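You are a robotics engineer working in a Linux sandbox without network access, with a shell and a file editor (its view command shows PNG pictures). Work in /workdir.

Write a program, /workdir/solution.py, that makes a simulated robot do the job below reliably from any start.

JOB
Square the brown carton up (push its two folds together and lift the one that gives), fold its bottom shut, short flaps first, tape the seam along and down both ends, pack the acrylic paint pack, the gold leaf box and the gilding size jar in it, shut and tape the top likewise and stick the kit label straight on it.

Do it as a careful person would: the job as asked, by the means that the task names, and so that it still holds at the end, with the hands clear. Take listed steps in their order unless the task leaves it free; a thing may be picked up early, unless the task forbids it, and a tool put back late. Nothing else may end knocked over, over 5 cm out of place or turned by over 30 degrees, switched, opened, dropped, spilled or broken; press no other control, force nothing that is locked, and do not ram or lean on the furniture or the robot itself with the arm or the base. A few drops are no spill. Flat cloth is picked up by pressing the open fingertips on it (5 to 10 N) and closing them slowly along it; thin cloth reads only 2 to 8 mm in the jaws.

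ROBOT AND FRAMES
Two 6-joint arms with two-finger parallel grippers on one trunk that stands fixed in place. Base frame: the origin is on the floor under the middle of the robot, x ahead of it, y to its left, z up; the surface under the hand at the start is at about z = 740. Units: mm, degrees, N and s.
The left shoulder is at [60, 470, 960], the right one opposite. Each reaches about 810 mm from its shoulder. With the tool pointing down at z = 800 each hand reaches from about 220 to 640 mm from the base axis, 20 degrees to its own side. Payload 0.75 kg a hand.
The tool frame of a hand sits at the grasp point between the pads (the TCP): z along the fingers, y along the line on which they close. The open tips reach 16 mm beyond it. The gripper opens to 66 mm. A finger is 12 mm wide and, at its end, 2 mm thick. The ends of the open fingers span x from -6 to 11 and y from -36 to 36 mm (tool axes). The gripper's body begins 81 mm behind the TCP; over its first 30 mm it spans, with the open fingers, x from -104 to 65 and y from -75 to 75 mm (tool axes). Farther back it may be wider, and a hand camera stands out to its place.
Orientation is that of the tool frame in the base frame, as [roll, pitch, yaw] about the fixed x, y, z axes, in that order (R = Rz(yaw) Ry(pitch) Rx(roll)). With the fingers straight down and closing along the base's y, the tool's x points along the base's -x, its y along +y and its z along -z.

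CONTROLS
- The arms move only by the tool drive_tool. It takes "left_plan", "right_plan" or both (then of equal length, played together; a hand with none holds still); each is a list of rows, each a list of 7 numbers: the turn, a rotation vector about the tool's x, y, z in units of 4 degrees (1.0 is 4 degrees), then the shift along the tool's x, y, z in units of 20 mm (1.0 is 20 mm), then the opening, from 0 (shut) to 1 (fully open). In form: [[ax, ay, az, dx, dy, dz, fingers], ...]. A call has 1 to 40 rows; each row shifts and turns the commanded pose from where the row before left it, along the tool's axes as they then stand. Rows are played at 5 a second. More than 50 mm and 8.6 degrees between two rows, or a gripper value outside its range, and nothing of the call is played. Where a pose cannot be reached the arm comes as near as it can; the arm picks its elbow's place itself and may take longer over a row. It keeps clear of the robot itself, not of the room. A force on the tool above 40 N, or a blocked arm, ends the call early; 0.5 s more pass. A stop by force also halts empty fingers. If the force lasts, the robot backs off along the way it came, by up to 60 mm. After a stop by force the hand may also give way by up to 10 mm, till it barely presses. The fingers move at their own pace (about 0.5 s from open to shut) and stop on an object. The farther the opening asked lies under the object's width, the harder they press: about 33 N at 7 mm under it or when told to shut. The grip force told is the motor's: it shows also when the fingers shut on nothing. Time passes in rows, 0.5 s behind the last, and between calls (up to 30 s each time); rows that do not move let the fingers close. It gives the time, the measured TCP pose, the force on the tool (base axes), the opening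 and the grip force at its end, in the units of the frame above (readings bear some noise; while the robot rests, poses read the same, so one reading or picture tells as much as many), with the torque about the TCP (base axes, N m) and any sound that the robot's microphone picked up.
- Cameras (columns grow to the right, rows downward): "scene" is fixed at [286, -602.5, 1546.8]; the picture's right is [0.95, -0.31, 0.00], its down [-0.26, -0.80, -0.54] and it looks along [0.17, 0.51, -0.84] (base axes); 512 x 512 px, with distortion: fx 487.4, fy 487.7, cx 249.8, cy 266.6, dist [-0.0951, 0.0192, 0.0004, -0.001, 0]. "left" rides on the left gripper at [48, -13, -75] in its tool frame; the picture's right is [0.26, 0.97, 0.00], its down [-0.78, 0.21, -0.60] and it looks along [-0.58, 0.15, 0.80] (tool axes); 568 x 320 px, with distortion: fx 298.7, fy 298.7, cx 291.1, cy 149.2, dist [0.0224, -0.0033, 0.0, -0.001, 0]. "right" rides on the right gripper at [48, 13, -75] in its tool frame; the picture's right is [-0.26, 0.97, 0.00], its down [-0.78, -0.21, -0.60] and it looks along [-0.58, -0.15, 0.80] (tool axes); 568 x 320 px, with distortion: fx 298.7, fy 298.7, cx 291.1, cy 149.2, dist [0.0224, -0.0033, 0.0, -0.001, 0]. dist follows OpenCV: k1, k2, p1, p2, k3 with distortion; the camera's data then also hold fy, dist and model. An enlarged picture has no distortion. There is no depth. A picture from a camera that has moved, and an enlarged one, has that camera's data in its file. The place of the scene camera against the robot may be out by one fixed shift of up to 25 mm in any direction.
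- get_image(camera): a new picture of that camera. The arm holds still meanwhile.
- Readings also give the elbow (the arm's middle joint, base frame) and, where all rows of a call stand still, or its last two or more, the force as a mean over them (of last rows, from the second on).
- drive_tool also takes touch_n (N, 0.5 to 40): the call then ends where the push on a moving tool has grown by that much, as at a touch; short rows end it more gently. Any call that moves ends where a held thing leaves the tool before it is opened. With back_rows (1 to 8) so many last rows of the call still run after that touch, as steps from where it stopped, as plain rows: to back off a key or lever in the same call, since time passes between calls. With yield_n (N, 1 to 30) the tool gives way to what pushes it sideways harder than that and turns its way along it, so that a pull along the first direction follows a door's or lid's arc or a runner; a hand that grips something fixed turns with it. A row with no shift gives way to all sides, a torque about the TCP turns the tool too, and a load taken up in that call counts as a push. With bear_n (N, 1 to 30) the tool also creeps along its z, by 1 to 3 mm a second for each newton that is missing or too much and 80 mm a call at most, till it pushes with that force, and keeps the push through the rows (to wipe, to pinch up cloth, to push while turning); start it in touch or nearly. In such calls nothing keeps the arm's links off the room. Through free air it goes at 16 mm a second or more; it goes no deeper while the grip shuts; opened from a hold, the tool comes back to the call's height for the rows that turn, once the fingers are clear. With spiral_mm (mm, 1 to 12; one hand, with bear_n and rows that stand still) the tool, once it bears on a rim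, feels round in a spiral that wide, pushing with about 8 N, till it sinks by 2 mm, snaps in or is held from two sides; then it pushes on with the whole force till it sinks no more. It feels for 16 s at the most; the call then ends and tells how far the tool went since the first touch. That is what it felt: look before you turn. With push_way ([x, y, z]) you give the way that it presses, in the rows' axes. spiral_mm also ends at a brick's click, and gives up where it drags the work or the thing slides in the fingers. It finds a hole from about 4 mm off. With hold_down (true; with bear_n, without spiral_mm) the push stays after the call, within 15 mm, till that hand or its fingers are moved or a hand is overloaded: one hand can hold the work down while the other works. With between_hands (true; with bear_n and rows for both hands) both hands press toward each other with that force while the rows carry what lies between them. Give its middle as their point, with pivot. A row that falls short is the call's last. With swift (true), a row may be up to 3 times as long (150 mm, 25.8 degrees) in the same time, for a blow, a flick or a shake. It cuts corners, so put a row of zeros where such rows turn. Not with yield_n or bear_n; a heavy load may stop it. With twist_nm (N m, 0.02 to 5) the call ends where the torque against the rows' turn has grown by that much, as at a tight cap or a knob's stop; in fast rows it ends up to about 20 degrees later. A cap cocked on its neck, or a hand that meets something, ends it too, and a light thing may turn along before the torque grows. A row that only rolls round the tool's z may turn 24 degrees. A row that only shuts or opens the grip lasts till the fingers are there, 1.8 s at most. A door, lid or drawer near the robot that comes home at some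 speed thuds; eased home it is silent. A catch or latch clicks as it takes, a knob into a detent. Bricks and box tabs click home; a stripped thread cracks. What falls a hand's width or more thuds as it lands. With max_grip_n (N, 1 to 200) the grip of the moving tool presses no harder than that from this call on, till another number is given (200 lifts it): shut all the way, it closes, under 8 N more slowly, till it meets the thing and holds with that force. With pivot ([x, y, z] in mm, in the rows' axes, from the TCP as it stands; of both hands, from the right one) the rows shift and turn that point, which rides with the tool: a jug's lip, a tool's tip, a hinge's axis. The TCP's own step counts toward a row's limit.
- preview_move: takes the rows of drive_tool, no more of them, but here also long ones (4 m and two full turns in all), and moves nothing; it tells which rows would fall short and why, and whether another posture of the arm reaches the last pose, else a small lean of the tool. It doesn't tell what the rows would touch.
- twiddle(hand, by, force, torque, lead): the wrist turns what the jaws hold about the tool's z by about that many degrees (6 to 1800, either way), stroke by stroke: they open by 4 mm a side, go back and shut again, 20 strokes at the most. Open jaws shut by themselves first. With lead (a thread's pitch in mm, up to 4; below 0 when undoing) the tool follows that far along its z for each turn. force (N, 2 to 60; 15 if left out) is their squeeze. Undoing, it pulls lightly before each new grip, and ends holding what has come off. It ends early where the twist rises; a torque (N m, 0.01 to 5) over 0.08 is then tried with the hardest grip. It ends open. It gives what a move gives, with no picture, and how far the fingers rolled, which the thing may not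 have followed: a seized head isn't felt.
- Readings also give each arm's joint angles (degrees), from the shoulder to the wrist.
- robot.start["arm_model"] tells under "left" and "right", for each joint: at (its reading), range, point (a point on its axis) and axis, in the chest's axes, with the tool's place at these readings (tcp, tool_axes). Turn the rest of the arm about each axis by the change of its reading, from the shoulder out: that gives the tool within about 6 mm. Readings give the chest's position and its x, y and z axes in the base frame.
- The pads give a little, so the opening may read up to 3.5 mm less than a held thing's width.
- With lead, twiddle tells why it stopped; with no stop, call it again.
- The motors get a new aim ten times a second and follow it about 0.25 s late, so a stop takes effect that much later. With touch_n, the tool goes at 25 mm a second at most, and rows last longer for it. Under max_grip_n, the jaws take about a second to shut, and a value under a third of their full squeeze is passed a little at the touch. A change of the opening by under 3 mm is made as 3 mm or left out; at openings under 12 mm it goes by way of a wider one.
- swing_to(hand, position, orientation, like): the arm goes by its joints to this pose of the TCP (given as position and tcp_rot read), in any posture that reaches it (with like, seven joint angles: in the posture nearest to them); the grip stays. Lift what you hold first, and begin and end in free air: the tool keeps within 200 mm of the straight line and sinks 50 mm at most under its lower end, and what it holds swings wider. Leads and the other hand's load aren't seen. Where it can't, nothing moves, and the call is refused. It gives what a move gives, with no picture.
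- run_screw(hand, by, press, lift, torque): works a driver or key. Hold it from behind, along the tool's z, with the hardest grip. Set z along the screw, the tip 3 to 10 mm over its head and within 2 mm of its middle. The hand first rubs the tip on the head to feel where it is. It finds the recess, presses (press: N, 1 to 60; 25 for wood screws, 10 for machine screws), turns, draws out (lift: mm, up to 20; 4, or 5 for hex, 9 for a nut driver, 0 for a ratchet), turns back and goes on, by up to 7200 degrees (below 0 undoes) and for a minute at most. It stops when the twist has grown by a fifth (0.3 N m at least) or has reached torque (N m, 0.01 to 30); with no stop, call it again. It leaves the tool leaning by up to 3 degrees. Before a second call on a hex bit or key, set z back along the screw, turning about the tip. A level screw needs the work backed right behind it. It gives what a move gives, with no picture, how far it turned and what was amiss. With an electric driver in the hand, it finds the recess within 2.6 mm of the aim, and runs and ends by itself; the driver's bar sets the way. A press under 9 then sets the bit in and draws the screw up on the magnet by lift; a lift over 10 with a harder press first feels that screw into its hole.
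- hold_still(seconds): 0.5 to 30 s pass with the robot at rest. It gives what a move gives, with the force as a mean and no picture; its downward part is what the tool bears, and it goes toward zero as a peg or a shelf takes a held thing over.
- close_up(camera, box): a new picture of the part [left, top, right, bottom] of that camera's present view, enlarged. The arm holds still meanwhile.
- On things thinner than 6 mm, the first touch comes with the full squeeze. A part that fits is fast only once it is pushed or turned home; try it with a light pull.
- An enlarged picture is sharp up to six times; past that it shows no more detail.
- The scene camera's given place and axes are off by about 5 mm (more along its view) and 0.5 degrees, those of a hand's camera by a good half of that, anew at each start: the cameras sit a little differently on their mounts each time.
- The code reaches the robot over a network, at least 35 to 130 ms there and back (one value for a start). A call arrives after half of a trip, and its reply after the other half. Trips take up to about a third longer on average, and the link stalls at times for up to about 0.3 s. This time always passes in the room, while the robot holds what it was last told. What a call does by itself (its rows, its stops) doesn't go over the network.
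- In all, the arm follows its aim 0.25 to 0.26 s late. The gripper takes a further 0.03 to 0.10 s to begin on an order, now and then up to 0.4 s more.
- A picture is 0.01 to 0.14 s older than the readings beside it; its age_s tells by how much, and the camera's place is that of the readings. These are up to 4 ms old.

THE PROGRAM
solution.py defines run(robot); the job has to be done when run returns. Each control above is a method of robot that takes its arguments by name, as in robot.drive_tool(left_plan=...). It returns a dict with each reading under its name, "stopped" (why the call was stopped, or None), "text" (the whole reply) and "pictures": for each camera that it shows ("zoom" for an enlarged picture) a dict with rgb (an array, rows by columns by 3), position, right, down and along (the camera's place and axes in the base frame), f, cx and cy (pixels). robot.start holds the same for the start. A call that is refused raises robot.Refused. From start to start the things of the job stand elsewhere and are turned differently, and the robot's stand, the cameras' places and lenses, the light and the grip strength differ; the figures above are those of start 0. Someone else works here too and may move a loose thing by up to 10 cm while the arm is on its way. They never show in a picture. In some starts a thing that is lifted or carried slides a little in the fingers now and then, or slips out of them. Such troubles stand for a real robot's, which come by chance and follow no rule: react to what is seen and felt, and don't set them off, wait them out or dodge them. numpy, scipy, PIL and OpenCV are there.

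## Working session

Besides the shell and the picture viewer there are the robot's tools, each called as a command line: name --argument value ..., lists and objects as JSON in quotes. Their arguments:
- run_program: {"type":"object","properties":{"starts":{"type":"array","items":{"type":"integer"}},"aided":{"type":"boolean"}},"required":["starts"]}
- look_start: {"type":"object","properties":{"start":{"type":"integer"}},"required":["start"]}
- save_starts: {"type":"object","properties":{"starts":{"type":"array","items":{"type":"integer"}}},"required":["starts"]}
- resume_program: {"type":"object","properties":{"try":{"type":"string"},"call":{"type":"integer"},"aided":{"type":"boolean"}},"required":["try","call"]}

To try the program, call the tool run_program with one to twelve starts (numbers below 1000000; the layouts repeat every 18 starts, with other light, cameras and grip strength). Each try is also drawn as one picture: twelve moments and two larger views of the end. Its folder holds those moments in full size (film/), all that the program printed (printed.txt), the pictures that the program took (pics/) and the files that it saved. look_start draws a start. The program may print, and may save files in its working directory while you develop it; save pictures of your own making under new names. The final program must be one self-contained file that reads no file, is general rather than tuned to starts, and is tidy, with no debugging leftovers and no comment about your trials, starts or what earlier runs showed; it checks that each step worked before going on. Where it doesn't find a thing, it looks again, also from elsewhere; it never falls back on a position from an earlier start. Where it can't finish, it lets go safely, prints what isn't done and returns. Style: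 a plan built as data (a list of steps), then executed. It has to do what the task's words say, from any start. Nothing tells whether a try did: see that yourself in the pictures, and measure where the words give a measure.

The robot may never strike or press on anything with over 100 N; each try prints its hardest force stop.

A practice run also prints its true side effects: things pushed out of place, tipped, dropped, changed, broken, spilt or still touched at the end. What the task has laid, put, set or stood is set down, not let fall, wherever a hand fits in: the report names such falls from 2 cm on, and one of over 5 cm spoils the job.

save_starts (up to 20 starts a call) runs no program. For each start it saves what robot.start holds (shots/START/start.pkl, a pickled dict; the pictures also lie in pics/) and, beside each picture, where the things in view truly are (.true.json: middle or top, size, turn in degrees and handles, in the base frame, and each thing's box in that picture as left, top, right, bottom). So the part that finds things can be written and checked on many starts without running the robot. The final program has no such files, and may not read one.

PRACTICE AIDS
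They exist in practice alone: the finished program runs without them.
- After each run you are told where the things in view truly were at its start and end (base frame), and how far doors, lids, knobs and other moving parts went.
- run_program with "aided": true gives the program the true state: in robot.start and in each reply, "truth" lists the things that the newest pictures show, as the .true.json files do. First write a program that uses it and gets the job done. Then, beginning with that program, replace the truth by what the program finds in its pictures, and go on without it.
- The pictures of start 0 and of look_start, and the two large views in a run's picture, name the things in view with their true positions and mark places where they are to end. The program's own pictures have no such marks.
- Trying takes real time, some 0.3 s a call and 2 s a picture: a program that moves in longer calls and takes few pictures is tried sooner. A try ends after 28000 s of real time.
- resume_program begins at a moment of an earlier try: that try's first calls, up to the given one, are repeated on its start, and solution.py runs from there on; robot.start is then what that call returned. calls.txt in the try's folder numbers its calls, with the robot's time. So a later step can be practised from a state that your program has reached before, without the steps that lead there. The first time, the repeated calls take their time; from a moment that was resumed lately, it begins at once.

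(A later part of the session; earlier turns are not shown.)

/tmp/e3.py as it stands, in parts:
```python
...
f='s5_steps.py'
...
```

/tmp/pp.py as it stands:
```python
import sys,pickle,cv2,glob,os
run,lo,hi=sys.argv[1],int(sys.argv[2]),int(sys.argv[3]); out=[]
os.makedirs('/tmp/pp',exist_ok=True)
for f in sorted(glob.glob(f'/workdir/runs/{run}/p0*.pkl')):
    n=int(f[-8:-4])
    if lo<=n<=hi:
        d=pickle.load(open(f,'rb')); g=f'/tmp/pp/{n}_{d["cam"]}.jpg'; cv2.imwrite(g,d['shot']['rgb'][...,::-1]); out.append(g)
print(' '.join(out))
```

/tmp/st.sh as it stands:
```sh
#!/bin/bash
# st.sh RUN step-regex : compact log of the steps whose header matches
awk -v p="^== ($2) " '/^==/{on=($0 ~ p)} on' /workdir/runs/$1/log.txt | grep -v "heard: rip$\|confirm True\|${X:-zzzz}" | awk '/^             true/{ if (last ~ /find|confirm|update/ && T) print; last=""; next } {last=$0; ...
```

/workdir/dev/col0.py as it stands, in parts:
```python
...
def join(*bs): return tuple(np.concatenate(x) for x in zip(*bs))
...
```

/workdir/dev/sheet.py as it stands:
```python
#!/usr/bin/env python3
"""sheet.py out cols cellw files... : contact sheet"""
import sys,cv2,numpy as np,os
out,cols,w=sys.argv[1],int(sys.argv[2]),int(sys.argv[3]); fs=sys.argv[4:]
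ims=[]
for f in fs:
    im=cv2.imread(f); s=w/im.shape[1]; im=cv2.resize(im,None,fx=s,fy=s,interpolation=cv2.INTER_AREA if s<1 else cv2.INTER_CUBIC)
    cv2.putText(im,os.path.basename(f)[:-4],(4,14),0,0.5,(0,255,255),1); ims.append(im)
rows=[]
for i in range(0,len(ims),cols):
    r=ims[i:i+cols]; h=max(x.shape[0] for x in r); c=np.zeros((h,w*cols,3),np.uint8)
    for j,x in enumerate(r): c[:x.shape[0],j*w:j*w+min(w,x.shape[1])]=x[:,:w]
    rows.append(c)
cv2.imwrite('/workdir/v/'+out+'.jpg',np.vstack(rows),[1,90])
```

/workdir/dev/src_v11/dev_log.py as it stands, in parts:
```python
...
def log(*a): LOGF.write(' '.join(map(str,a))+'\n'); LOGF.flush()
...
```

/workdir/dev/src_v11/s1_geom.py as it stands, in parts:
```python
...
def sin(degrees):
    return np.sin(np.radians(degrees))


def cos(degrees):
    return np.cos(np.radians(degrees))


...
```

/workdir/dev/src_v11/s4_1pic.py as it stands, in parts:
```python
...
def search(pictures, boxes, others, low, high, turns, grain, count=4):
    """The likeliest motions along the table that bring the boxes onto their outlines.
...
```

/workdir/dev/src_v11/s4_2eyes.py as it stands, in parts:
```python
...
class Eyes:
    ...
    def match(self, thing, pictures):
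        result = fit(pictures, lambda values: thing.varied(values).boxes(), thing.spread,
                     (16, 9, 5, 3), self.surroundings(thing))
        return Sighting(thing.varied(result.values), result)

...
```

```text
truly, at the start (base frame, mm): acrylic paint pack middle [376.0, 101.0, 754.0], turned -70.0 degrees; brown carton inside top [478.0, -211.0, 818.0], turned -88.0 degrees; gold leaf box middle [324.0, -68.0, 756.0], turned 129.0 degrees; gilding size jar middle [542.0, 107.0, 760.0], turned 46.0 degrees; kit label middle [544.0, -11.0, 815.0], turned -89.0 degrees; brown carton back bottom flap middle [438.0, -363.0, 751.0], turned to 0.0 degrees (shut 90.0, open 0.0); brown carton back wall middle [527.0, -360.0, 751.0], turned to 178.0 degrees (shut 90.0, open 0.0); brown carton front bottom flap middle [433.0, -213.0, 742.0], turned to 0.0 degrees (shut 90.0, open 0.0); brown carton back top flap middle [616.0, -357.0, 751.0], turned to 0.0 degrees (shut 90.0, open 0.0); brown carton left bottom flap middle [436.0, -182.0, 748.0], turned to 0.0 degrees (shut 90.0, open 0.0); brown carton left wall middle [521.0, -180.0, 748.0], turned to 2.0 degrees (shut 90.0, open 0.0); brown carton front top flap middle [611.0, -207.0, 742.0], turned to 0.0 degrees (shut 90.0, open 0.0); brown carton left top flap middle [606.0, -177.0, 748.0], turned to 0.0 degrees (shut 90.0, open 0.0); leaflet middle [761.0, -373.0, 873.0], turned -94.0 degrees; label feeder middle [570.0, -11.0, 777.0], turned -89.0 degrees; red tape gun middle [428.0, -648.0, 769.0], turned -5.0 degrees
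truly, at the end (base frame, mm): brown carton middle [426.0, -112.0, 792.0], turned -56.0 degrees; kit label middle [338.0, -171.0, 845.0], turned -147.0 degrees; red tape gun middle [439.0, -648.0, 769.0], turned -6.0 degrees
truly, parts that move: brown carton back bottom flap turns from 90 (shut) to 0 (open) degrees: 0 at the start, 0 to 90.2 on the way, 90 at the end; brown carton back wall turns from 90 (shut) to 0 (open) degrees: 178 at the start, 45 to 178 on the way, 92.3 at the end; brown carton front bottom flap turns from 90 (shut) to 0 (open) degrees: 0 at the start, -0.4 to 90.3 on the way, 90 at the end; brown carton back top flap turns from 90 (shut) to 0 (open) degrees: 0 at the start, -68.6 to 90.3 on the way, 90.2 at the end; brown carton left bottom flap turns from 90 (shut) to 0 (open) degrees: 0 at the start, 0 to 122.4 on the way, 89.7 at the end; brown carton left wall turns from 90 (shut) to 0 (open) degrees: 2 at the start, 2 to 135 on the way, 87.7 at the end; brown carton front top flap turns from 90 (shut) to 0 (open) degrees: 0 at the start, -59.9 to 90.3 on the way, 90.3 at the end; brown carton left top flap turns from 90 (shut) to 0 (open) degrees: 0 at the start, -61.5 to 124.1 on the way, 90 at the end
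Setback at 'tape the bottom': it has not worked
Setback at 'tape the bottom': it has not worked
Setback at 'stand it top up': it has not worked

start 1093: the program ran to its end; ended at 1580 s after 761 calls; force stops 0; side effects: none; picture: runs/113_start1093/film.png
truly, at the start (base frame, mm): brown carton middle [410.0, -125.0, 742.0], turned -90.0 degrees; acrylic paint pack middle [320.0, 199.0, 754.0], turned 149.0 degrees; brown carton inside top [365.0, -125.0, 818.0], turned -90.0 degrees; gold leaf box middle [301.0, 39.0, 756.0], turned 50.0 degrees; gilding size jar middle [423.0, 211.0, 760.0], turned 166.0 degrees; kit label middle [505.0, 90.0, 815.0], turned -90.0 degrees; label feeder middle [531.0, 90.0, 777.0], turned -90.0 degrees; brown carton left bottom flap middle [325.0, -95.0, 748.0], turned to 0.0 degrees (shut 90.0, open 0.0); brown carton left wall middle [410.0, -95.0, 748.0], turned to 2.0 degrees (shut 90.0, open 0.0); brown carton front bottom flap middle [321.0, -125.0, 742.0], turned to 0.0 degrees (shut 90.0, open 0.0); brown carton left top flap middle [495.0, -95.0, 748.0], turned to 0.0 degrees (shut 90.0, open 0.0); brown carton back bottom flap middle [321.0, -275.0, 751.0], turned to 0.0 degrees (shut 90.0, open 0.0); brown carton right bottom flap middle [325.0, -305.0, 744.0], turned to -0.0 degrees (shut 90.0, open 0.0); brown carton front top flap middle [499.0, -125.0, 742.0], turned to 0.0 degrees (shut 90.0, open 0.0); brown carton back wall middle [410.0, -275.0, 751.0], turned to 178.0 degrees (shut 90.0, open 0.0); brown carton right wall middle [410.0, -305.0, 744.0], turned to 2.0 degrees (shut 90.0, open 0.0)
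truly, at the end (base frame, mm): brown carton middle [437.0, -120.0, 792.0], turned -58.0 degrees; kit label middle [347.0, -180.0, 845.0], turned -147.0 degrees; brown carton right top flap middle [409.0, -221.0, 839.0], turned to 89.9 degrees (shut 90.0, open 0.0); brown carton back top flap middle [341.0, -184.0, 843.0], turned to 90.2 degrees (shut 90.0, open 0.0); brown carton right wall middle [430.0, -253.0, 792.0], turned to 88.8 degrees (shut 90.0, open 0.0); red tape gun middle [429.0, -516.0, 769.0], turned 9.0 degrees; brown carton front top flap middle [405.0, -141.0, 843.0], turned to 90.2 degrees (shut 90.0, open 0.0); brown carton back wall middle [309.0, -205.0, 792.0], turned to 91.2 degrees (shut 90.0, open 0.0); brown carton left top flap middle [337.0, -104.0, 839.0], turned to 89.9 degrees (shut 90.0, open 0.0)
truly, parts that move: brown carton left bottom flap turns from 90 (shut) to 0 (open) degrees: 0 at the start, 0 to 118.8 on the way, 89.7 at the end; brown carton left wall turns from 90 (shut) to 0 (open) degrees: 2 at the start, 2 to 133.2 on the way, 88.8 at the end; brown carton front bottom flap turns from 90 (shut) to 0 (open) degrees: 0 at the start, 0 to 90.3 on the way, 90 at the end; brown carton left top flap turns from 90 (shut) to 0 (open) degrees: 0 at the start, -62.7 to 117.5 on the way, 89.9 at the end; brown carton back bottom flap turns from 90 (shut) to 0 (open) degrees: 0 at the start, 0 to 90.3 on the way, 90 at the end; brown carton right bottom flap turns from 90 (shut) to 0 (open) degrees: -0 at the start, -0 to 125.5 on the way, 89.7 at the end; brown carton front top flap turns from 90 (shut) to 0 (open) degrees: 0 at the start, -59.8 to 90.3 on the way, 90.2 at the end; brown carton back wall turns from 90 (shut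) to 0 (open) degrees: 178 at the start, 46.8 to 178 on the way, 91.2 at the end

start 1094: the program ran to its end; ended at 1677 s after 828 calls; force stops 0; side effects: none; picture: runs/113_start1094/film.png
truly, at the start (base frame, mm): brown carton middle [390.0, -251.0, 742.0], turned -95.0 degrees; acrylic paint pack middle [460.0, -21.0, 754.0], turned 67.0 degrees; brown carton inside top [345.0, -247.0, 818.0], turned -95.0 degrees; gold leaf box middle [324.0, 27.0, 756.0], turned 105.0 degrees; gilding size jar middle [377.0, 176.0, 760.0], turned -17.0 degrees; kit label middle [579.0, -43.0, 815.0], turned -94.0 degrees; brown carton back wall middle [378.0, -400.0, 751.0], turned to 178.0 degrees (shut 90.0, open 0.0); brown carton back top flap middle [467.0, -407.0, 751.0], turned to 0.0 degrees (shut 90.0, open 0.0); label feeder middle [605.0, -45.0, 777.0], turned -94.0 degrees; brown carton right top flap middle [460.0, -437.0, 744.0], turned to -0.0 degrees (shut 90.0, open 0.0); brown carton right wall middle [376.0, -430.0, 744.0], turned to 2.0 degrees (shut 90.0, open 0.0); brown carton front top flap middle [478.0, -258.0, 742.0], turned to 0.0 degrees (shut 90.0, open 0.0); brown carton back bottom flap middle [289.0, -393.0, 751.0], turned to 0.0 degrees (shut 90.0, open 0.0); brown carton left bottom flap middle [308.0, -214.0, 748.0], turned to 0.0 degrees (shut 90.0, open 0.0); brown carton left top flap middle [477.0, -227.0, 748.0], turned to 0.0 degrees (shut 90.0, open 0.0); brown carton left wall middle [392.0, -221.0, 748.0], turned to 2.0 degrees (shut 90.0, open 0.0)
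truly, at the end (base frame, mm): brown carton middle [434.0, -116.0, 792.0], turned -55.0 degrees; kit label middle [343.0, -179.0, 845.0], turned -146.0 degrees; brown carton right top flap middle [411.0, -220.0, 839.0], turned to 90.0 degrees (shut 90.0, open 0.0); brown carton back top flap middle [343.0, -188.0, 843.0], turned to 90.2 degrees (shut 90.0, open 0.0); brown carton right wall middle [435.0, -250.0, 792.0], turned to 87.5 degrees (shut 90.0, open 0.0); brown carton front top flap middle [403.0, -138.0, 843.0], turned to 90.3 degrees (shut 90.0, open 0.0); brown carton back wall middle [312.0, -210.0, 792.0], turned to 92.5 degrees (shut 90.0, open 0.0); brown carton left top flap middle [335.0, -106.0, 839.0], turned to 90.0 degrees (shut 90.0, open 0.0)
truly, parts that move: brown carton back wall turns from 90 (shut) to 0 (open) degrees: 178 at the start, 47.6 to 178 on the way, 92.5 at the end; brown carton back top flap turns from 90 (shut) to 0 (open) degrees: 0 at the start, -63 to 90.3 on the way, 90.2 at the end; brown carton right top flap turns from 90 (shut) to 0 (open) degrees: -0 at the start, -63 to 126 on the way, 90 at the end; brown carton right wall turns from 90 (shut) to 0 (open) degrees: 2 at the start, 2 to 132.4 on the way, 87.5 at the end; brown carton front top flap turns from 90 (shut) to 0 (open) degrees: 0 at the start, -59.5 to 90.3 on the way, 90.3 at the end; brown carton back bottom flap turns from 90 (shut) to 0 (open) degrees: 0 at the start, 0 to 90.3 on the way, 90 at the end; brown carton left bottom flap turns from 90 (shut) to 0 (open) degrees: 0 at the start, 0 to 119.6 on the way, 89.7 at the end; brown carton left top flap turns from 90 (shut) to 0 (open) degrees: 0 at the start, -62.8 to 115.8 on the way, 90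 at the end

start 1095: the program ran to its end; ended at 1656 s after 800 calls; force stops 0; side effects: none; picture: runs/113_start1095/film.png
truly, at the start (base frame, mm): brown carton middle [460.0, -175.0, 742.0], turned -90.0 degrees; acrylic paint pack middle [411.0, 192.0, 754.0], turned -115.0 degrees; brown carton inside top [415.0, -175.0, 818.0], turned -90.0 degrees; gold leaf box middle [341.0, 61.0, 756.0], turned 150.0 degrees; gilding size jar middle [450.0, 48.0, 760.0], turned -143.0 degrees; kit label middle [555.0, 40.0, 815.0], turned -90.0 degrees; brown carton left bottom flap middle [375.0, -145.0, 748.0], turned to 0.0 degrees (shut 90.0, open 0.0); brown carton front bottom flap middle [371.0, -175.0, 742.0], turned to 0.0 degrees (shut 90.0, open 0.0); brown carton left wall middle [460.0, -145.0, 748.0], turned to 2.0 degrees (shut 90.0, open 0.0); brown carton back bottom flap middle [371.0, -325.0, 751.0], turned to 0.0 degrees (shut 90.0, open 0.0); brown carton right bottom flap middle [375.0, -355.0, 744.0], turned to -0.0 degrees (shut 90.0, open 0.0); brown carton back wall middle [460.0, -325.0, 751.0], turned to 178.0 degrees (shut 90.0, open 0.0); brown carton left top flap middle [545.0, -145.0, 748.0], turned to 0.0 degrees (shut 90.0, open 0.0); label feeder middle [581.0, 40.0, 777.0], turned -90.0 degrees; brown carton front top flap middle [549.0, -175.0, 742.0], turned to 0.0 degrees (shut 90.0, open 0.0); brown carton right wall middle [460.0, -355.0, 744.0], turned to 2.0 degrees (shut 90.0, open 0.0)
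truly, at the end (base frame, mm): brown carton middle [427.0, -111.0, 792.0], turned -56.0 degrees; kit label middle [343.0, -173.0, 845.0], turned -146.0 degrees; brown carton right top flap middle [402.0, -214.0, 839.0], turned to 89.9 degrees (shut 90.0, open 0.0); brown carton right wall middle [424.0, -245.0, 792.0], turned to 87.5 degrees (shut 90.0, open 0.0); brown carton back top flap middle [335.0, -180.0, 843.0], turned to 90.2 degrees (shut 90.0, open 0.0); brown carton front top flap middle [396.0, -132.0, 843.0], turned to 90.2 degrees (shut 90.0, open 0.0); red tape gun middle [491.0, -564.0, 769.0], turned 8.0 degrees; brown carton back wall middle [303.0, -201.0, 792.0], turned to 92.5 degrees (shut 90.0, open 0.0); brown carton left top flap middle [328.0, -98.0, 839.0], turned to 89.9 degrees (shut 90.0, open 0.0)
truly, parts that move: brown carton left bottom flap turns from 90 (shut) to 0 (open) degrees: 0 at the start, 0 to 121.8 on the way, 89.7 at the end; brown carton front bottom flap turns from 90 (shut) to 0 (open) degrees: 0 at the start, -1.2 to 90.3 on the way, 90 at the end; brown carton left wall turns from 90 (shut) to 0 (open) degrees: 2 at the start, 2 to 133 on the way, 87.5 at the end; brown carton back bottom flap turns from 90 (shut) to 0 (open) degrees: 0 at the start, 0 to 90.3 on the way, 90 at the end; brown carton right bottom flap turns from 90 (shut) to 0 (open) degrees: -0 at the start, -0 to 124.8 on the way, 89.7 at the end; brown carton back wall turns from 90 (shut) to 0 (open) degrees: 178 at the start, 47 to 178 on the way, 92.5 at the end; brown carton left top flap turns from 90 (shut) to 0 (open) degrees: 0 at the start, -61.5 to 120.1 on the way, 89.9 at the end; brown carton front top flap turns from 90 (shut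) to 0 (open) degrees: 0 at the start, -61 to 90.3 on the way, 90.2 at the end

start 1096: the program ran to its end; ended at 1603 s after 727 calls; force stops 0; side effects: none; picture: runs/113_start1096/film.png
truly, at the start (base frame, mm): brown carton middle [423.0, -57.0, 742.0], turned -72.0 degrees; acrylic paint pack middle [334.0, 287.0, 754.0], turned -101.0 degrees; brown carton inside top [381.0, -70.0, 818.0], turned -72.0 degrees; gold leaf box middle [499.0, 298.0, 756.0], turned 47.0 degrees; gilding size jar middle [429.0, 180.0, 760.0], turned 35.0 degrees; kit label middle [573.0, 134.0, 815.0], turned -72.0 degrees; brown carton left bottom flap middle [333.0, -54.0, 748.0], turned to 0.0 degrees (shut 90.0, open 0.0); brown carton front bottom flap middle [339.0, -84.0, 742.0], turned to 0.0 degrees (shut 90.0, open 0.0); brown carton left wall middle [414.0, -28.0, 748.0], turned to 2.0 degrees (shut 90.0, open 0.0); brown carton back bottom flap middle [385.0, -227.0, 751.0], turned to 0.0 degrees (shut 90.0, open 0.0); label feeder middle [598.0, 142.0, 777.0], turned -72.0 degrees; brown carton right bottom flap middle [398.0, -254.0, 744.0], turned to -0.0 degrees (shut 90.0, open 0.0); brown carton back wall middle [469.0, -199.0, 751.0], turned to 178.0 degrees (shut 90.0, open 0.0); brown carton left top flap middle [495.0, -2.0, 748.0], turned to 0.0 degrees (shut 90.0, open 0.0); brown carton right wall middle [479.0, -228.0, 744.0], turned to 2.0 degrees (shut 90.0, open 0.0); brown carton front top flap middle [508.0, -29.0, 742.0], turned to 0.0 degrees (shut 90.0, open 0.0)
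truly, at the end (base frame, mm): brown carton middle [432.0, -114.0, 792.0], turned -57.0 degrees; gold leaf box middle [369.0, -210.0, 763.0], turned -145.0 degrees; kit label middle [343.0, -173.0, 845.0], turned -147.0 degrees; brown carton right top flap middle [406.0, -217.0, 839.0], turned to 90.0 degrees (shut 90.0, open 0.0); brown carton back top flap middle [339.0, -182.0, 843.0], turned to 90.2 degrees (shut 90.0, open 0.0); brown carton right wall middle [428.0, -248.0, 792.0], turned to 87.5 degrees (shut 90.0, open 0.0); red tape gun middle [477.0, -466.0, 769.0], turned 13.0 degrees; brown carton front top flap middle [400.0, -135.0, 843.0], turned to 90.3 degrees (shut 90.0, open 0.0); brown carton back wall middle [307.0, -203.0, 792.0], turned to 92.5 degrees (shut 90.0, open 0.0); brown carton left top flap middle [334.0, -100.0, 839.0], turned to 90.0 degrees (shut 90.0, open 0.0)
truly, parts that move: brown carton left bottom flap turns from 90 (shut) to 0 (open) degrees: 0 at the start, 0 to 121 on the way, 89.7 at the end; brown carton front bottom flap turns from 90 (shut) to 0 (open) degrees: 0 at the start, -0.1 to 90.3 on the way, 90 at the end; brown carton left wall turns from 90 (shut) to 0 (open) degrees: 2 at the start, 2 to 134.2 on the way, 87.5 at the end; brown carton back bottom flap turns from 90 (shut) to 0 (open) degrees: 0 at the start, 0 to 90.3 on the way, 90 at the end; brown carton right bottom flap turns from 90 (shut) to 0 (open) degrees: -0 at the start, -0 to 127 on the way, 89.7 at the end; brown carton back wall turns from 90 (shut) to 0 (open) degrees: 178 at the start, 45.8 to 178 on the way, 92.5 at the end; brown carton left top flap turns from 90 (shut) to 0 (open) degrees: 0 at the start, -61.1 to 119 on the way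, 90 at the end; brown carton right wall turns from 90 (shut) to 0 (open) degrees: 2 at the start, 2 to 134.2 on the way, 87.5 at the end
```

```bash
cd /workdir; T=1 W=170 /tmp/st.sh 113_start1091 '7' | grep -v "^ true" | head -70; T=1 W=170 /tmp/st.sh 113_start1091 '10' | head -30; grep -n -B8 -A12 "Setback" runs/113_start1020/log.txt | grep -v "  true" | sed 's/  */ /g' | cut -c1-150
```

```text
== 7 tape the bottom (call 311, t 667)
 312 confirm False [135/187 d0.9 n1 p2] tape gun [429.9 -651.4] -6 err [1.4 -0.7] -0.2
 314 find None [187/251 d0.7 n6 p2] tape gun [429.8 -651.2] -6 err [1.3 -0.5] -0.3
 328 lift r [396 -663 857] e[-1.5 2.6 -2.3] r0.3 F[-1 0 -11] w21.8
 336 seat r [371 -305 1062] e[1.5 -0.6 -4.6] r0.4 F[-6 -4 -8] w21.8
 337 round r [492 -289 1046] e[-0.9 -0.6 -4.5] r0.7 F[-10 -4 -6] w21.8
 341 update None [70/80 d1.7 n2 p2] up [372.2 -144.8 866.5] az 126.1 tilt 0 sh 88 fl [90 90 90 90] [-4 2 0 0]
 343 in_hand [77/144 p3] [-2.6 0.2 3.5 0.7 0.3 3] nominal [-139 2 -40] seen [-134 -2 -39] true slant -85 roller [-137 -1 -42]
 heard: rip, rip, rip, rip
 347 start r [450 -238 1106] e[1.2 -3.4 2] r0.6 F[7 2 5] w21.8
 heard: rip, rip, rip
 348 roll r [397 -161 1108] e[5.3 -2.3 4.6] r1.1 F[-2 -4 2] w21.8
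 349 away l [338 -104 979] e[-0.7 -1.4 2.5] r0.4 F[1 -1 -5] w61.7
 353 press l [383 -64 926] e[-0.5 -1.5 0.2] r0.7 F[3 -3 18] w0.0
 353 update None [91/98 d1.4 n1 p2] up [369.3 -144.3 866.5] az 126.5 tilt 0 sh 88 fl [90 90 90 90] [-4 2 1 -1]
 355 in_hand [84/117 p3] [2.1 0.2 -1.3 -0.7 -2 0.1] nominal [-9 -2 16] seen [-7 -6 16] true slant -95 roller [-9 -7 11]
 heard: rip, rip, rip, rip
 heard: snap
 361 finish r [282 2 1060] e[3.8 -2 1.5] r1.5 F[0 16 2] w22.1
 370 down r [397 -664 760] e[-1.2 1.7 -0.3] r0.5 F[-4 5 5] w21.8
 373 find None [147/150 d0.9 n1 p2] up [366.4 -154.4 866.5] az 129.0 tilt 0 sh 88 fl [90 90 90 90] [-4 2 0 1]
 375 tape_shows False (8 calls)
!! Setback at 'tape the bottom': it has not worked
 385 away r [491 -308 1031] e[0.5 0.4 0.2] r0.2 F[0 0 -6] w64.0
 386 away l [214 -32 1023] e[1.5 0.1 -1.1] r0.5 F[1 0 -5] w66.0
 386 find None [181/209 d0.6 n2 p3] up [366.9 -153.5 866.5] az 127.7 tilt 0 sh 89 fl [90 90 90 90] [-4 2 1 0]
 389 find None [196/227 d0.7 n2 p3] up [366.5 -154.4 866.5] az 129.4 tilt 0 sh 88 fl [90 90 90 90] [-4 2 1 0]
 397 find None [194/226 d0.7 n2 p3] up [366.4 -154.5 866.5] az 129.4 tilt 0 sh 88 fl [90 90 90 90] [-4 2 1 -0]
 400 find None [192/225 d0.7 n2 p3] up [366.4 -154.6 866.5] az 129.4 tilt 0 sh 88 fl [90 90 90 90] [-4 2 1 -0]
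 403 tape_shows False (8 calls)
== 7 tape the bottom (call 411, t 836)
 418 catch l [321 -112 948] e[-0.3 -0.3 3.6] r0.4 F[0 -2 4] w63.0
 419 press l [322 -113 926] e[-11.2 0.8 0.4] r1.7 F[-6 8 17] w50.2
 419 update None [123/140 d0.8 n2 p3] up [366.8 -155.9 866.5] az 129.3 tilt 0 sh 88 fl [90 90 90 90] [-4 2 1 -0]
 422 find None [120/149 d0.7 n6 p1] tape gun [432.3 -646.9] -5
 424 confirm False [136/192 d0.9 n1 p2] tape gun [431.7 -649.4] -6 err [1.2 -0.6] -0.0
 426 find None [189/254 d0.7 n6 p2] tape gun [431.2 -649.6] -6 err [0.7 -0.9] 0.1
 444 lift r [398 -665 856] e[-1.8 -0.4 -2.8] r0.4 F[-2 -1 -9] w21.8
 452 seat r [372 -318 1062] e[1 -1.9 -4.2] r0.6 F[-7 -5 -7] w21.8
 453 round r [494 -295 1045] e[0.1 -0.2 -5.4] r0.5 F[-8 -3 -7] w21.8
 456 update None [61/67 d1.6 n2 p2] up [367.6 -157.4 866.5] az 128.4 tilt 0 sh 88 fl [90 90 90 90] [-4 2 1 1]
 458 in_hand [89/152 p3] [-1.4 -0.2 2.3 1.2 -0.2 1.7] nominal [-140 -3 -36] seen [-139 -7 -37] true slant -85 roller [-138 -7 -39]
 heard: rip, rip, rip, rip
 462 start r [447 -245 1107] e[0.7 -2.7 2.3] r0.4 F[8 2 6] w21.8
 heard: rip, rip, rip
 463 roll r [391 -171 1109] e[5.3 -2 5.1] r1.2 F[-2 -5 4] w21.8
 464 away l [333 -115 979] e[-0.1 -1.4 2.8] r0.5 F[-1 -1 -6] w62.4
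 468 press l [375 -74 926] e[-0.4 0.3 0.2] r0.8 F[2 -3 16] w0.0
 468 update None [76/83 d1.3 n1 p2] up [365 -156.6 866.5] az 128.8 tilt 0 sh 88 fl [90 90 90 90] [-4 2 2 1]
 470 in_hand [82/119 p3] [3.6 0.6 -0.4 0.4 -1.5 0.2] nominal [-8 -4 17] seen [-8 -6 15] true slant -95 roller [-8 -9 11]
 heard: rip, rip, rip, rip
 heard: rip, rip
 heard: snap
 476 finish r [273 -16 1060] e[3.7 -2.2 1.1] r1.6 F[-1 12 0] w21.8
 485 down r [397 -665 759] e[-2.2 -0.6 -1.5] r0.9 F[-5 3 4] w21.8
 488 find None [126/135 d0.8 n1 p2] up [367.6 -170 866.5] az 132.0 tilt 0 sh 88 fl [90 90 90 90] [-4 2 1 1]
 490 tape_shows False (8 calls)
!! Setback at 'tape the bottom': it has not worked
 500 away r [497 -319 1031] e[1 1 0] r0.2 F[-2 -1 -6] w65.7
 501 away l [180 -23 1054] e[0.9 -0.3 0.6] r0.4 F[-1 13 -6] w66.0
 501 find None [199/240 d0.6 n2 p3] up [368.3 -168 866.5] az 131.0 tilt 0 sh 89 fl [90 90 90 90] [-4 2 0 1]
 504 find None [216/259 d0.5 n2 p3] up [367.8 -169.2 866.5] az 132.1 tilt 0 sh 88 fl [90 90 90 90] [-4 2 0 0]
 512 find None [212/258 d0.6 n2 p3] up [367.7 -169.4 866.5] az 132.1 tilt 0 sh 88 fl [90 90 90 90] [-4 2 0 -0]
 515 find None [214/258 d0.6 n2 p3] up [367.6 -169.4 866.5] az 132.1 tilt 0 sh 88 fl [90 90 90 90] [-4 3 1 -0]
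 518 tape_shows False (8 calls)
== 7 tape the bottom (call 526, t 1027)
 533 catch l [319 -129 943] e[-1.7 0.5 -0.7] r0.2 F[0 -1 4] w63.0
 534 press l [318 -130 927] e[-13.7 0.4 0.6] r1.6 F[-5 5 19] w50.5
 534 update None [132/149 d0.7 n2 p3] up [367.8 -171.3 866.5] az 132.2 tilt 0 sh 88 fl [90 90 90 90] [-4 3 1 1]
 537 find None [120/148 d0.7 n2 p1] tape gun [434 -648.3] -6
== 10 stand it top up (call 639, t 1239)
 654 take l [335 12 844] e[1.4 0.2 1.2] r0.4 F[-2 14 6] w47.5 | r [333 -211 842] e[-0.4 -0.6 -0.7] r0.3 F[-3 -15 4] w48.5
 656 move l [360 93 821] e[0.6 1.6 1.1] r0.4 F[-7 17 7] w47.2 | r [354 -129 822] e[-5.5 2.1 1.4] r1.1 F[-9 -17 10] w46.5
 661 find None [167/173 d0.9 n1 p3] up [345.2 -21.5 792.2] az 91.5 tilt 0 sh 92 fl [1 19 -9 2] [90 90 90 90]
 true up [345.9 -20.2 792.5] az 91.6 tilt 0 sh 92 fl [0 18 -8 1] [90 90 90 90]
!! Setback at 'stand it top up': it has not worked
 true up [339.2 -18.3 792.5] az 92.1 tilt 0 sh 92 fl [0 18 -8 1] [90 90 90 90]
 675 away r [350 -159 990] e[0.6 -0.9 -0.1] r0.4 F[-1 0 -6] w64.4
 676 away l [354 77 1024] e[-0.1 -0 0.1] r0.2 F[1 0 -4] w65.0
 676 find None [183/200 d0.8 n1 p3] up [345.5 -21 792.2] az 91.6 tilt 0 sh 93 fl [1 19 -9 3] [90 90 90 90]
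 true up [345.9 -20.2 792.5] az 91.6 tilt 0 sh 92 fl [0 18 -8 1] [90 90 90 90]
 679 find None [183/199 d0.8 n1 p3] up [345.6 -20.8 792.2] az 91.6 tilt 0 sh 92 fl [1 20 -9 4] [90 90 90 90]
 true up [345.8 -20.1 792.4] az 91.6 tilt 0 sh 92 fl [0 18 -8 1] [0 90 90 90]
== 10 stand it top up (call 682, t 1324)
 682 find None [164/194 d1.0 n2 p3] up [345.9 -20.2 792.2] az 91.5 tilt 0 sh 92 fl [2 20 -10 6] [90 90 90 90]
 true up [345.8 -20.1 792.4] az 91.6 tilt 0 sh 92 fl [0 18 -8 1] [0 90 90 90]
 703 take l [345 91 821] e[2.6 0.7 0.8] r1.0 F[-2 15 4] w48.5 | r [345 -130 820] e[-3.5 0.7 -0.6] r0.9 F[-4 -16 5] w46.9
 704 move l [336 92 821] e[1.2 0.5 1] r1.0 F[-5 14 4] w48.5 | r [330 -130 820] e[-5 1 -0.3] r1.1 F[5 -10 -5] w46.5
 709 find None [166/174 d0.9 n1 p3] up [337.7 -19.9 792.2] az 91.2 tilt 0 sh 93 fl [1 19 -9 2] [90 90 90 90]
 true up [338.2 -18.6 792.5] az 91.3 tilt 0 sh 92 fl [0 18 -8 1] [90 90 90 90]
121-== 10 stand it top up (call 354, t 755, real 1264)
122- 355 confirm True [28/37 d1.1 n1 p3] gilding size jar [298.3 118.7] 0 err [-1.8 -0.6] 0.0
123- 363 confirm True [45/52 d1.1 n1 p3] gilding size jar [299.8 117.6] 0 err [-0.3 -1.7] 0.0
124- 369 lift l [299 118 848] e[-0.4 -1.2 0.5] r0.3 F[ 1 1 -6] w47.0
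125- 372 down l [439 363 767] e[-1.4 0.6 -0.8] r0.4 F[-3 1 5] w47.0
126- 374 find None [43/46 d1.3 n1 p2] gilding size jar [438.4 362.9] -0 err [-3.3 -0.2] 0.0
127- 377 confirm True [37/38 d1.5 n1 p3] acrylic paint pack [577.6 156.5] 15 err [-2.3 -0.4] 0.1
128- 385 confirm True [38/38 d1.8 n1 p3] acrylic paint pack [577.2 156. ] 16 err [-2.8 -0.9] 0.2
129:!! Setback at 'stand it top up': the hand does not get round the acrylic paint pack
131- 391 away r [ 429 -250 1044] e[-2.6 2.6 -1.6] r0.3 F[ 0 1 -5] w63.7
132- 392 away l [595 161 804] e[-0.9 -1.4 -0.4] r0.4 F[ 2 -2 -4] w66.1
133- 392 find None [138/147 d0.9 n1 p2] ly [379.1 -99.1 818.5] x [ -0.4 100. -0. ] z [100. 0.4 0. ] sh 88 fl [90. 2.]
135- 394 find None [139/148 d0.9 n1 p2] ly [379.1 -99.2 818.5] x [ -0.4 100. -0. ] z [100. 0.4 0. ] sh 88 fl [90. 2.]
137-== 10 stand it top up (call 396, t 824, real 1383)
138- 396 find None [75/75 d1.2 n1 p2] acrylic paint pack [578.9 156.6] 15 err [-1. -0.2] -0.4
139- 404 confirm True [39/39 d1.5 n1 p2] acrylic paint pack [576.3 157.2] 15 err [-3.7 0.3] 0.1
140- 407 confirm True [37/37 d1.8 n1 p2] acrylic paint pack [577. 156.3] 15 err [-2.9 -0.5] 0.1
141- 412 lift l [598 166 829] e[ 0.2 4.6 -4.5] r0.6 F[ 1 0 -6] w52.9
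```

```bash
cd /workdir; python dev/sheet.py a 3 500 $(python /tmp/pp.py 113_start1091 374 383) $(python /tmp/pp.py 113_start1091 491 498) 
```

```text
(no output)
```

View /workdir/v/a.jpg

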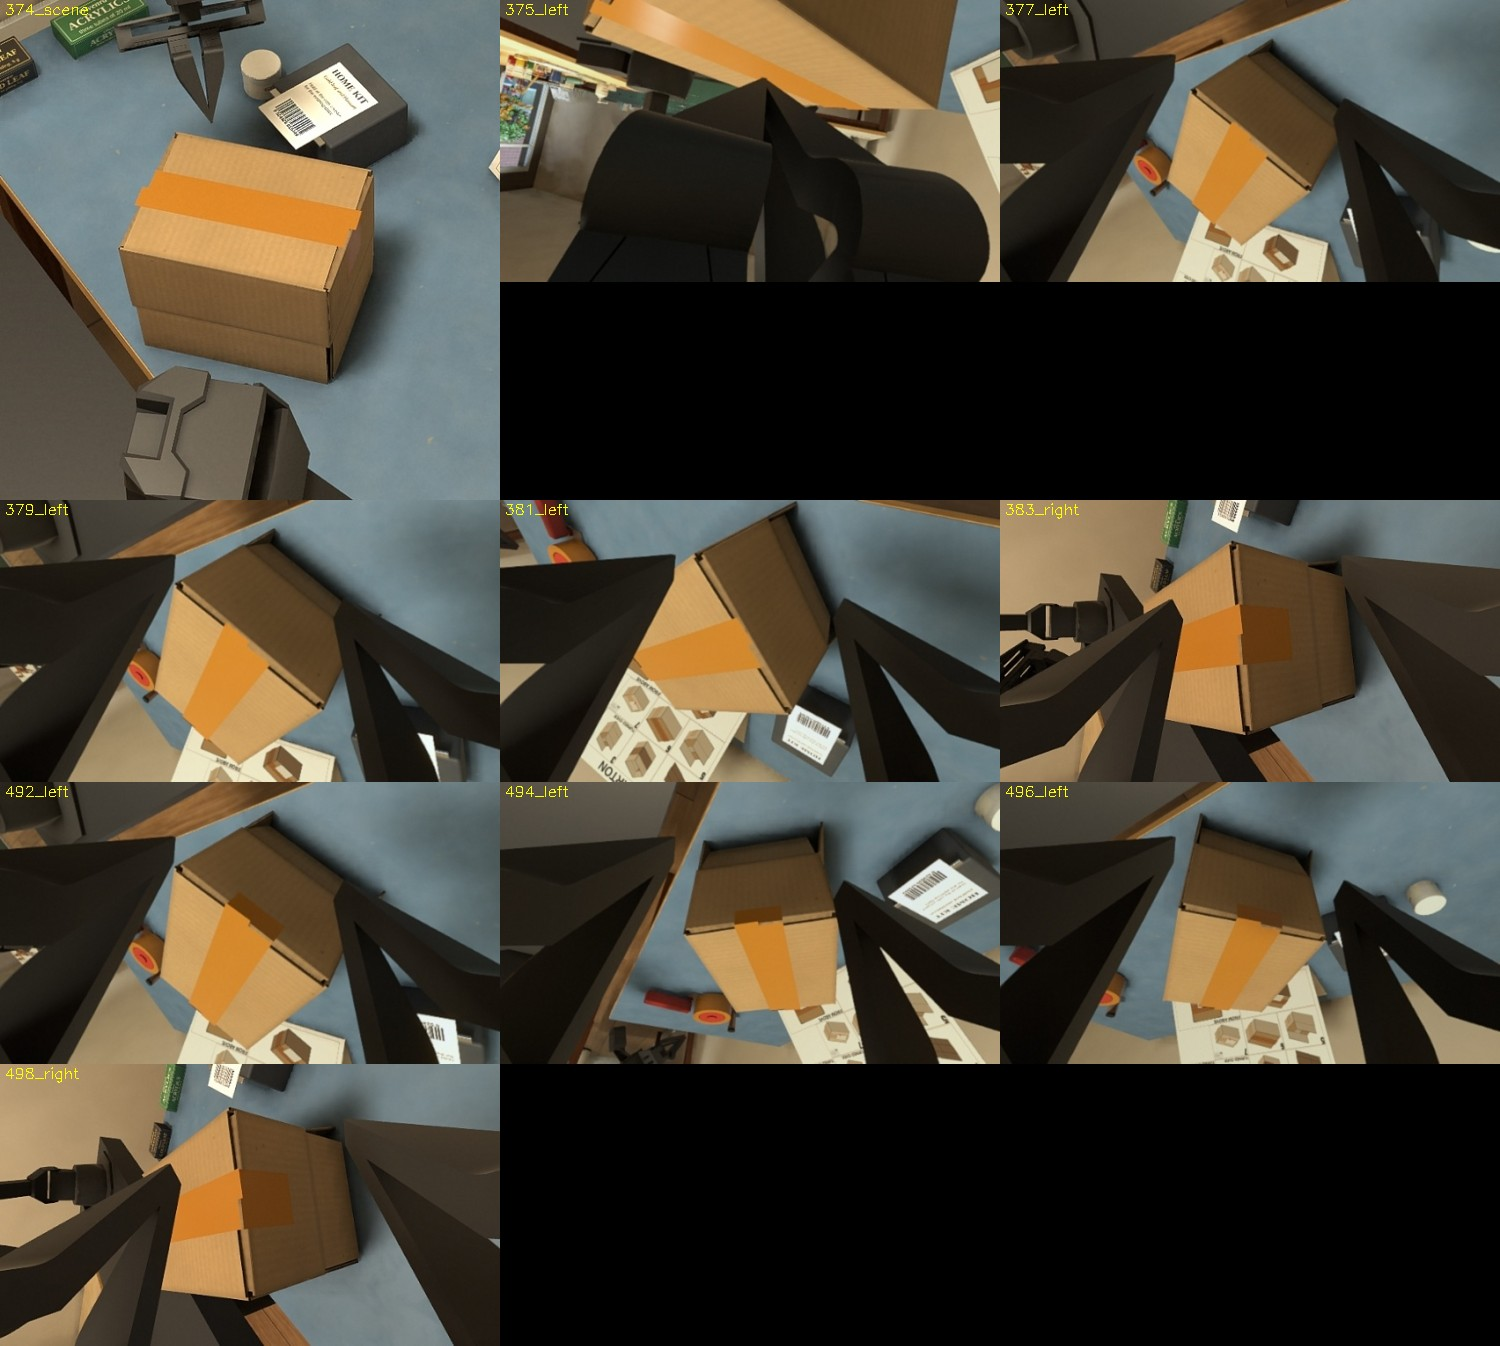

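```bash
cd /workdir; cat > /tmp/slide.py <<'E'
import re,sys,glob,math
for d in sorted(sum((glob.glob(f'/workdir/runs/{r}_start*') for r in sys.argv[1:]),[])):
    L=open(d+'/log.txt').read().split('\n'); out=[]
    def pose(l):
        m=re.search(r'up \[\s*(\S+)\s+(\S+)\s+(\S+?)\s*\] az (\S+)',l); return m and list(map(float,m.groups()))
    for i,l in enumerate(L):
        if re.match(r'\s+\d+ finish ',l):
            a=next((pose(x) for x in L[i::-1] if ' update ' in x),None); b=next((pose(x) for x in L[i:] if ' find ' in x and pose(x)),None)
            p=next((x for x in L[i::-1] if re.match(r'\s+\d+ press ',x)),''); f=re.search(r'F\[(.*?)\]',p)[1].split(); g=re.search(r'F\[(.*?)\]',l)[1].split()
            if a and b:
                c,s=math.cos(math.radians(a[3])),math.sin(math.radians(a[3])); dx,dy=b[0]-a[0],b[1]-a[1]
                out.append(f"{'B' if a[2]>830 else 'T'} al {dx*c+dy*s:5.1f} ac {-dx*s+dy*c:5.1f} rot {b[3]-a[3]:4.1f} az {a[3]:.0f} Fz {f[2]:>2} Fg {g[1]:>2}")
    print(d[-13:],' | '.join(out))
E
python /tmp/slide.py 110 112 113
```

```text
/110_start127 B al  -0.0 ac   2.9 rot  0.4 az 124 Fz 17 Fg 14 | T al   0.7 ac  -0.4 rot  0.1 az 121 Fz 14 Fg 14
/110_start129 B al  -2.2 ac   0.3 rot -0.6 az 121 Fz 14 Fg 17 | T al   0.1 ac  -0.1 rot  0.1 az 123 Fz 16 Fg 16
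/110_start130 B al  -1.9 ac   2.5 rot -0.2 az 125 Fz 15 Fg 16 | T al  -0.6 ac   0.0 rot  0.0 az 123 Fz 15 Fg 15
/110_start131 B al   0.1 ac   2.5 rot  0.5 az 124 Fz 16 Fg 17 | T al  -0.6 ac   0.6 rot  0.7 az 122 Fz 14 Fg 16
/110_start133 B al  -0.8 ac   2.1 rot  0.1 az 124 Fz 17 Fg 16 | T al  -0.4 ac   0.9 rot  0.4 az 122 Fz 14 Fg 15
/110_start134 B al  -0.6 ac   2.8 rot  0.0 az 125 Fz 16 Fg 13 | T al  -0.7 ac  -0.0 rot -0.2 az 122 Fz 16 Fg 14
/110_start135 B al  -2.3 ac   1.4 rot  1.7 az 123 Fz 14 Fg 16 | T al  -1.8 ac  -0.5 rot  0.3 az 122 Fz 15 Fg 14
/110_start136 B al   0.5 ac   1.4 rot  0.2 az 126 Fz 15 Fg 16 | T al   0.2 ac   0.3 rot  0.3 az 121 Fz 14 Fg 15
/110_start137 B al  -5.5 ac   0.2 rot  2.0 az 124 Fz 15 Fg 18 | T al   0.5 ac  -0.8 rot  0.6 az 123 Fz 15 Fg 16
/110_start138 B al  -4.6 ac   0.3 rot  1.5 az 125 Fz 14 Fg 18 | T al  -0.6 ac  -0.1 rot -0.1 az 123 Fz 14 Fg 15
/110_start143 B al   0.3 ac   1.5 rot  0.2 az 120 Fz 17 Fg 16 | T al   0.5 ac  -0.5 rot  0.2 az 124 Fz 17 Fg 17
/110_start146 B al  -0.6 ac  -0.1 rot  0.3 az 127 Fz 15 Fg 15 | T al  -0.9 ac  -0.7 rot  0.6 az 124 Fz 18 Fg 14
112_start1009 B al  -7.4 ac  -2.3 rot  2.6 az 120 Fz 12 Fg 16 | T al   0.1 ac   1.7 rot  1.5 az 120 Fz 15 Fg 14
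112_start1011 B al  -3.6 ac   1.2 rot  0.2 az 122 Fz 14 Fg 16 | T al  -0.6 ac  -0.2 rot -0.1 az 123 Fz 15 Fg 15
112_start1012 B al   0.4 ac   1.4 rot -0.1 az 125 Fz 15 Fg 15 | T al  -0.3 ac   1.6 rot  1.0 az 122 Fz 17 Fg 15
112_start1015 B al  -9.7 ac  -2.1 rot  4.0 az 124 Fz 15 Fg 15 | T al  -2.2 ac  -0.1 rot  0.1 az 124 Fz 17 Fg 14
112_start1016 B al   0.3 ac   2.1 rot  0.1 az 127 Fz 16 Fg 16 | T al  -0.2 ac   1.2 rot  0.7 az 122 Fz 16 Fg 15
112_start1017 B al   0.3 ac   2.4 rot -0.2 az 124 Fz 16 Fg 17 | T al  -0.0 ac   0.4 rot  0.6 az 122 Fz 18 Fg 14
112_start1018 B al  -1.5 ac  -0.9 rot  1.6 az 124 Fz 16 Fg 17 | T al  -0.2 ac   0.1 rot  2.1 az 119 Fz 14 Fg 15
112_start1020 B al  -4.2 ac  -0.8 rot  1.8 az 126 Fz 14 Fg 17 | T al   0.1 ac   0.8 rot  0.4 az 122 Fz 18 Fg 15
112_start1022 B al  -2.6 ac  -0.3 rot  2.1 az 124 Fz 15 Fg 15 | T al   0.1 ac   0.6 rot  1.6 az 120 Fz 16 Fg 14
112_start1025 B al  -4.0 ac   0.8 rot  1.0 az 122 Fz 17 Fg 16
112_start1035 B al  -2.7 ac   1.5 rot  1.3 az 124 Fz 16 Fg 16 | T al   0.2 ac   0.2 rot  0.4 az 122 Fz 14 Fg 14
112_start1053 B al   0.1 ac   1.9 rot  0.1 az 126 Fz 17 Fg 16 | T al   0.3 ac  -0.3 rot  0.8 az 122 Fz 13 Fg 15
113_start1017 B al  -3.3 ac   0.5 rot  1.2 az 124 Fz 15 Fg 16 | T al   0.1 ac   0.0 rot  0.5 az 121 Fz 15 Fg 13
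113_start1020 B al  -2.3 ac   0.2 rot  1.5 az 123 Fz 14 Fg 18 | T al  -0.1 ac   0.9 rot  0.3 az 122 Fz 16 Fg 15
113_start1025 B al  -2.8 ac   2.5 rot  0.3 az 122 Fz 15 Fg 18 | T al  -0.6 ac   0.3 rot  0.0 az 124 Fz 15 Fg 15
113_start1080 B al  -0.0 ac   2.6 rot  0.0 az 125 Fz 16 Fg 16 | T al   0.2 ac  -0.1 rot  0.1 az 122 Fz 15 Fg 15
113_start1082 B al   0.2 ac   0.7 rot  0.1 az 126 Fz 16 Fg 16 | T al   0.2 ac  -0.6 rot  0.5 az 122 Fz 16 Fg 15
113_start1085 B al  -5.0 ac  -1.5 rot  2.4 az 127 Fz 13 Fg 15 | T al  -1.4 ac  -0.3 rot  1.1 az 122 Fz 14 Fg 14
113_start1086 B al   0.1 ac   2.0 rot  0.9 az 124 Fz 16 Fg 17 | T al   0.4 ac   0.5 rot  0.7 az 123 Fz 17 Fg 15
113_start1091 B al  -6.4 ac   8.3 rot  2.5 az 126 Fz 18 Fg 16 | B al -12.1 ac   6.4 rot  3.2 az 129 Fz 16 Fg 12 | B al  -5.7 ac  -2.9 rot  0.6 az 132 Fz 16 Fg 13 | T al  -0.4 ac   0.4 rot  0.2 az 122 Fz 19 Fg 16
113_start1093 B al  -2.3 ac   1.1 rot  0.5 az 124 Fz 13 Fg 17 | T al   0.3 ac  -0.9 rot  0.6 az 122 Fz 14 Fg 16
113_start1094 B al   0.6 ac   2.8 rot  0.7 az 126 Fz 15 Fg 16 | T al  -3.5 ac  -1.0 rot  0.9 az 124 Fz 15 Fg 14
113_start1095 B al   1.4 ac   1.7 rot  0.8 az 125 Fz 16 Fg 16 | T al   0.6 ac   0.2 rot  0.2 az 123 Fz 17 Fg 16
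113_start1096 B al  -3.0 ac   1.4 rot  1.8 az 125 Fz 14 Fg 17 | T al   0.5 ac   0.3 rot  0.6 az 122 Fz 14 Fg 15
```

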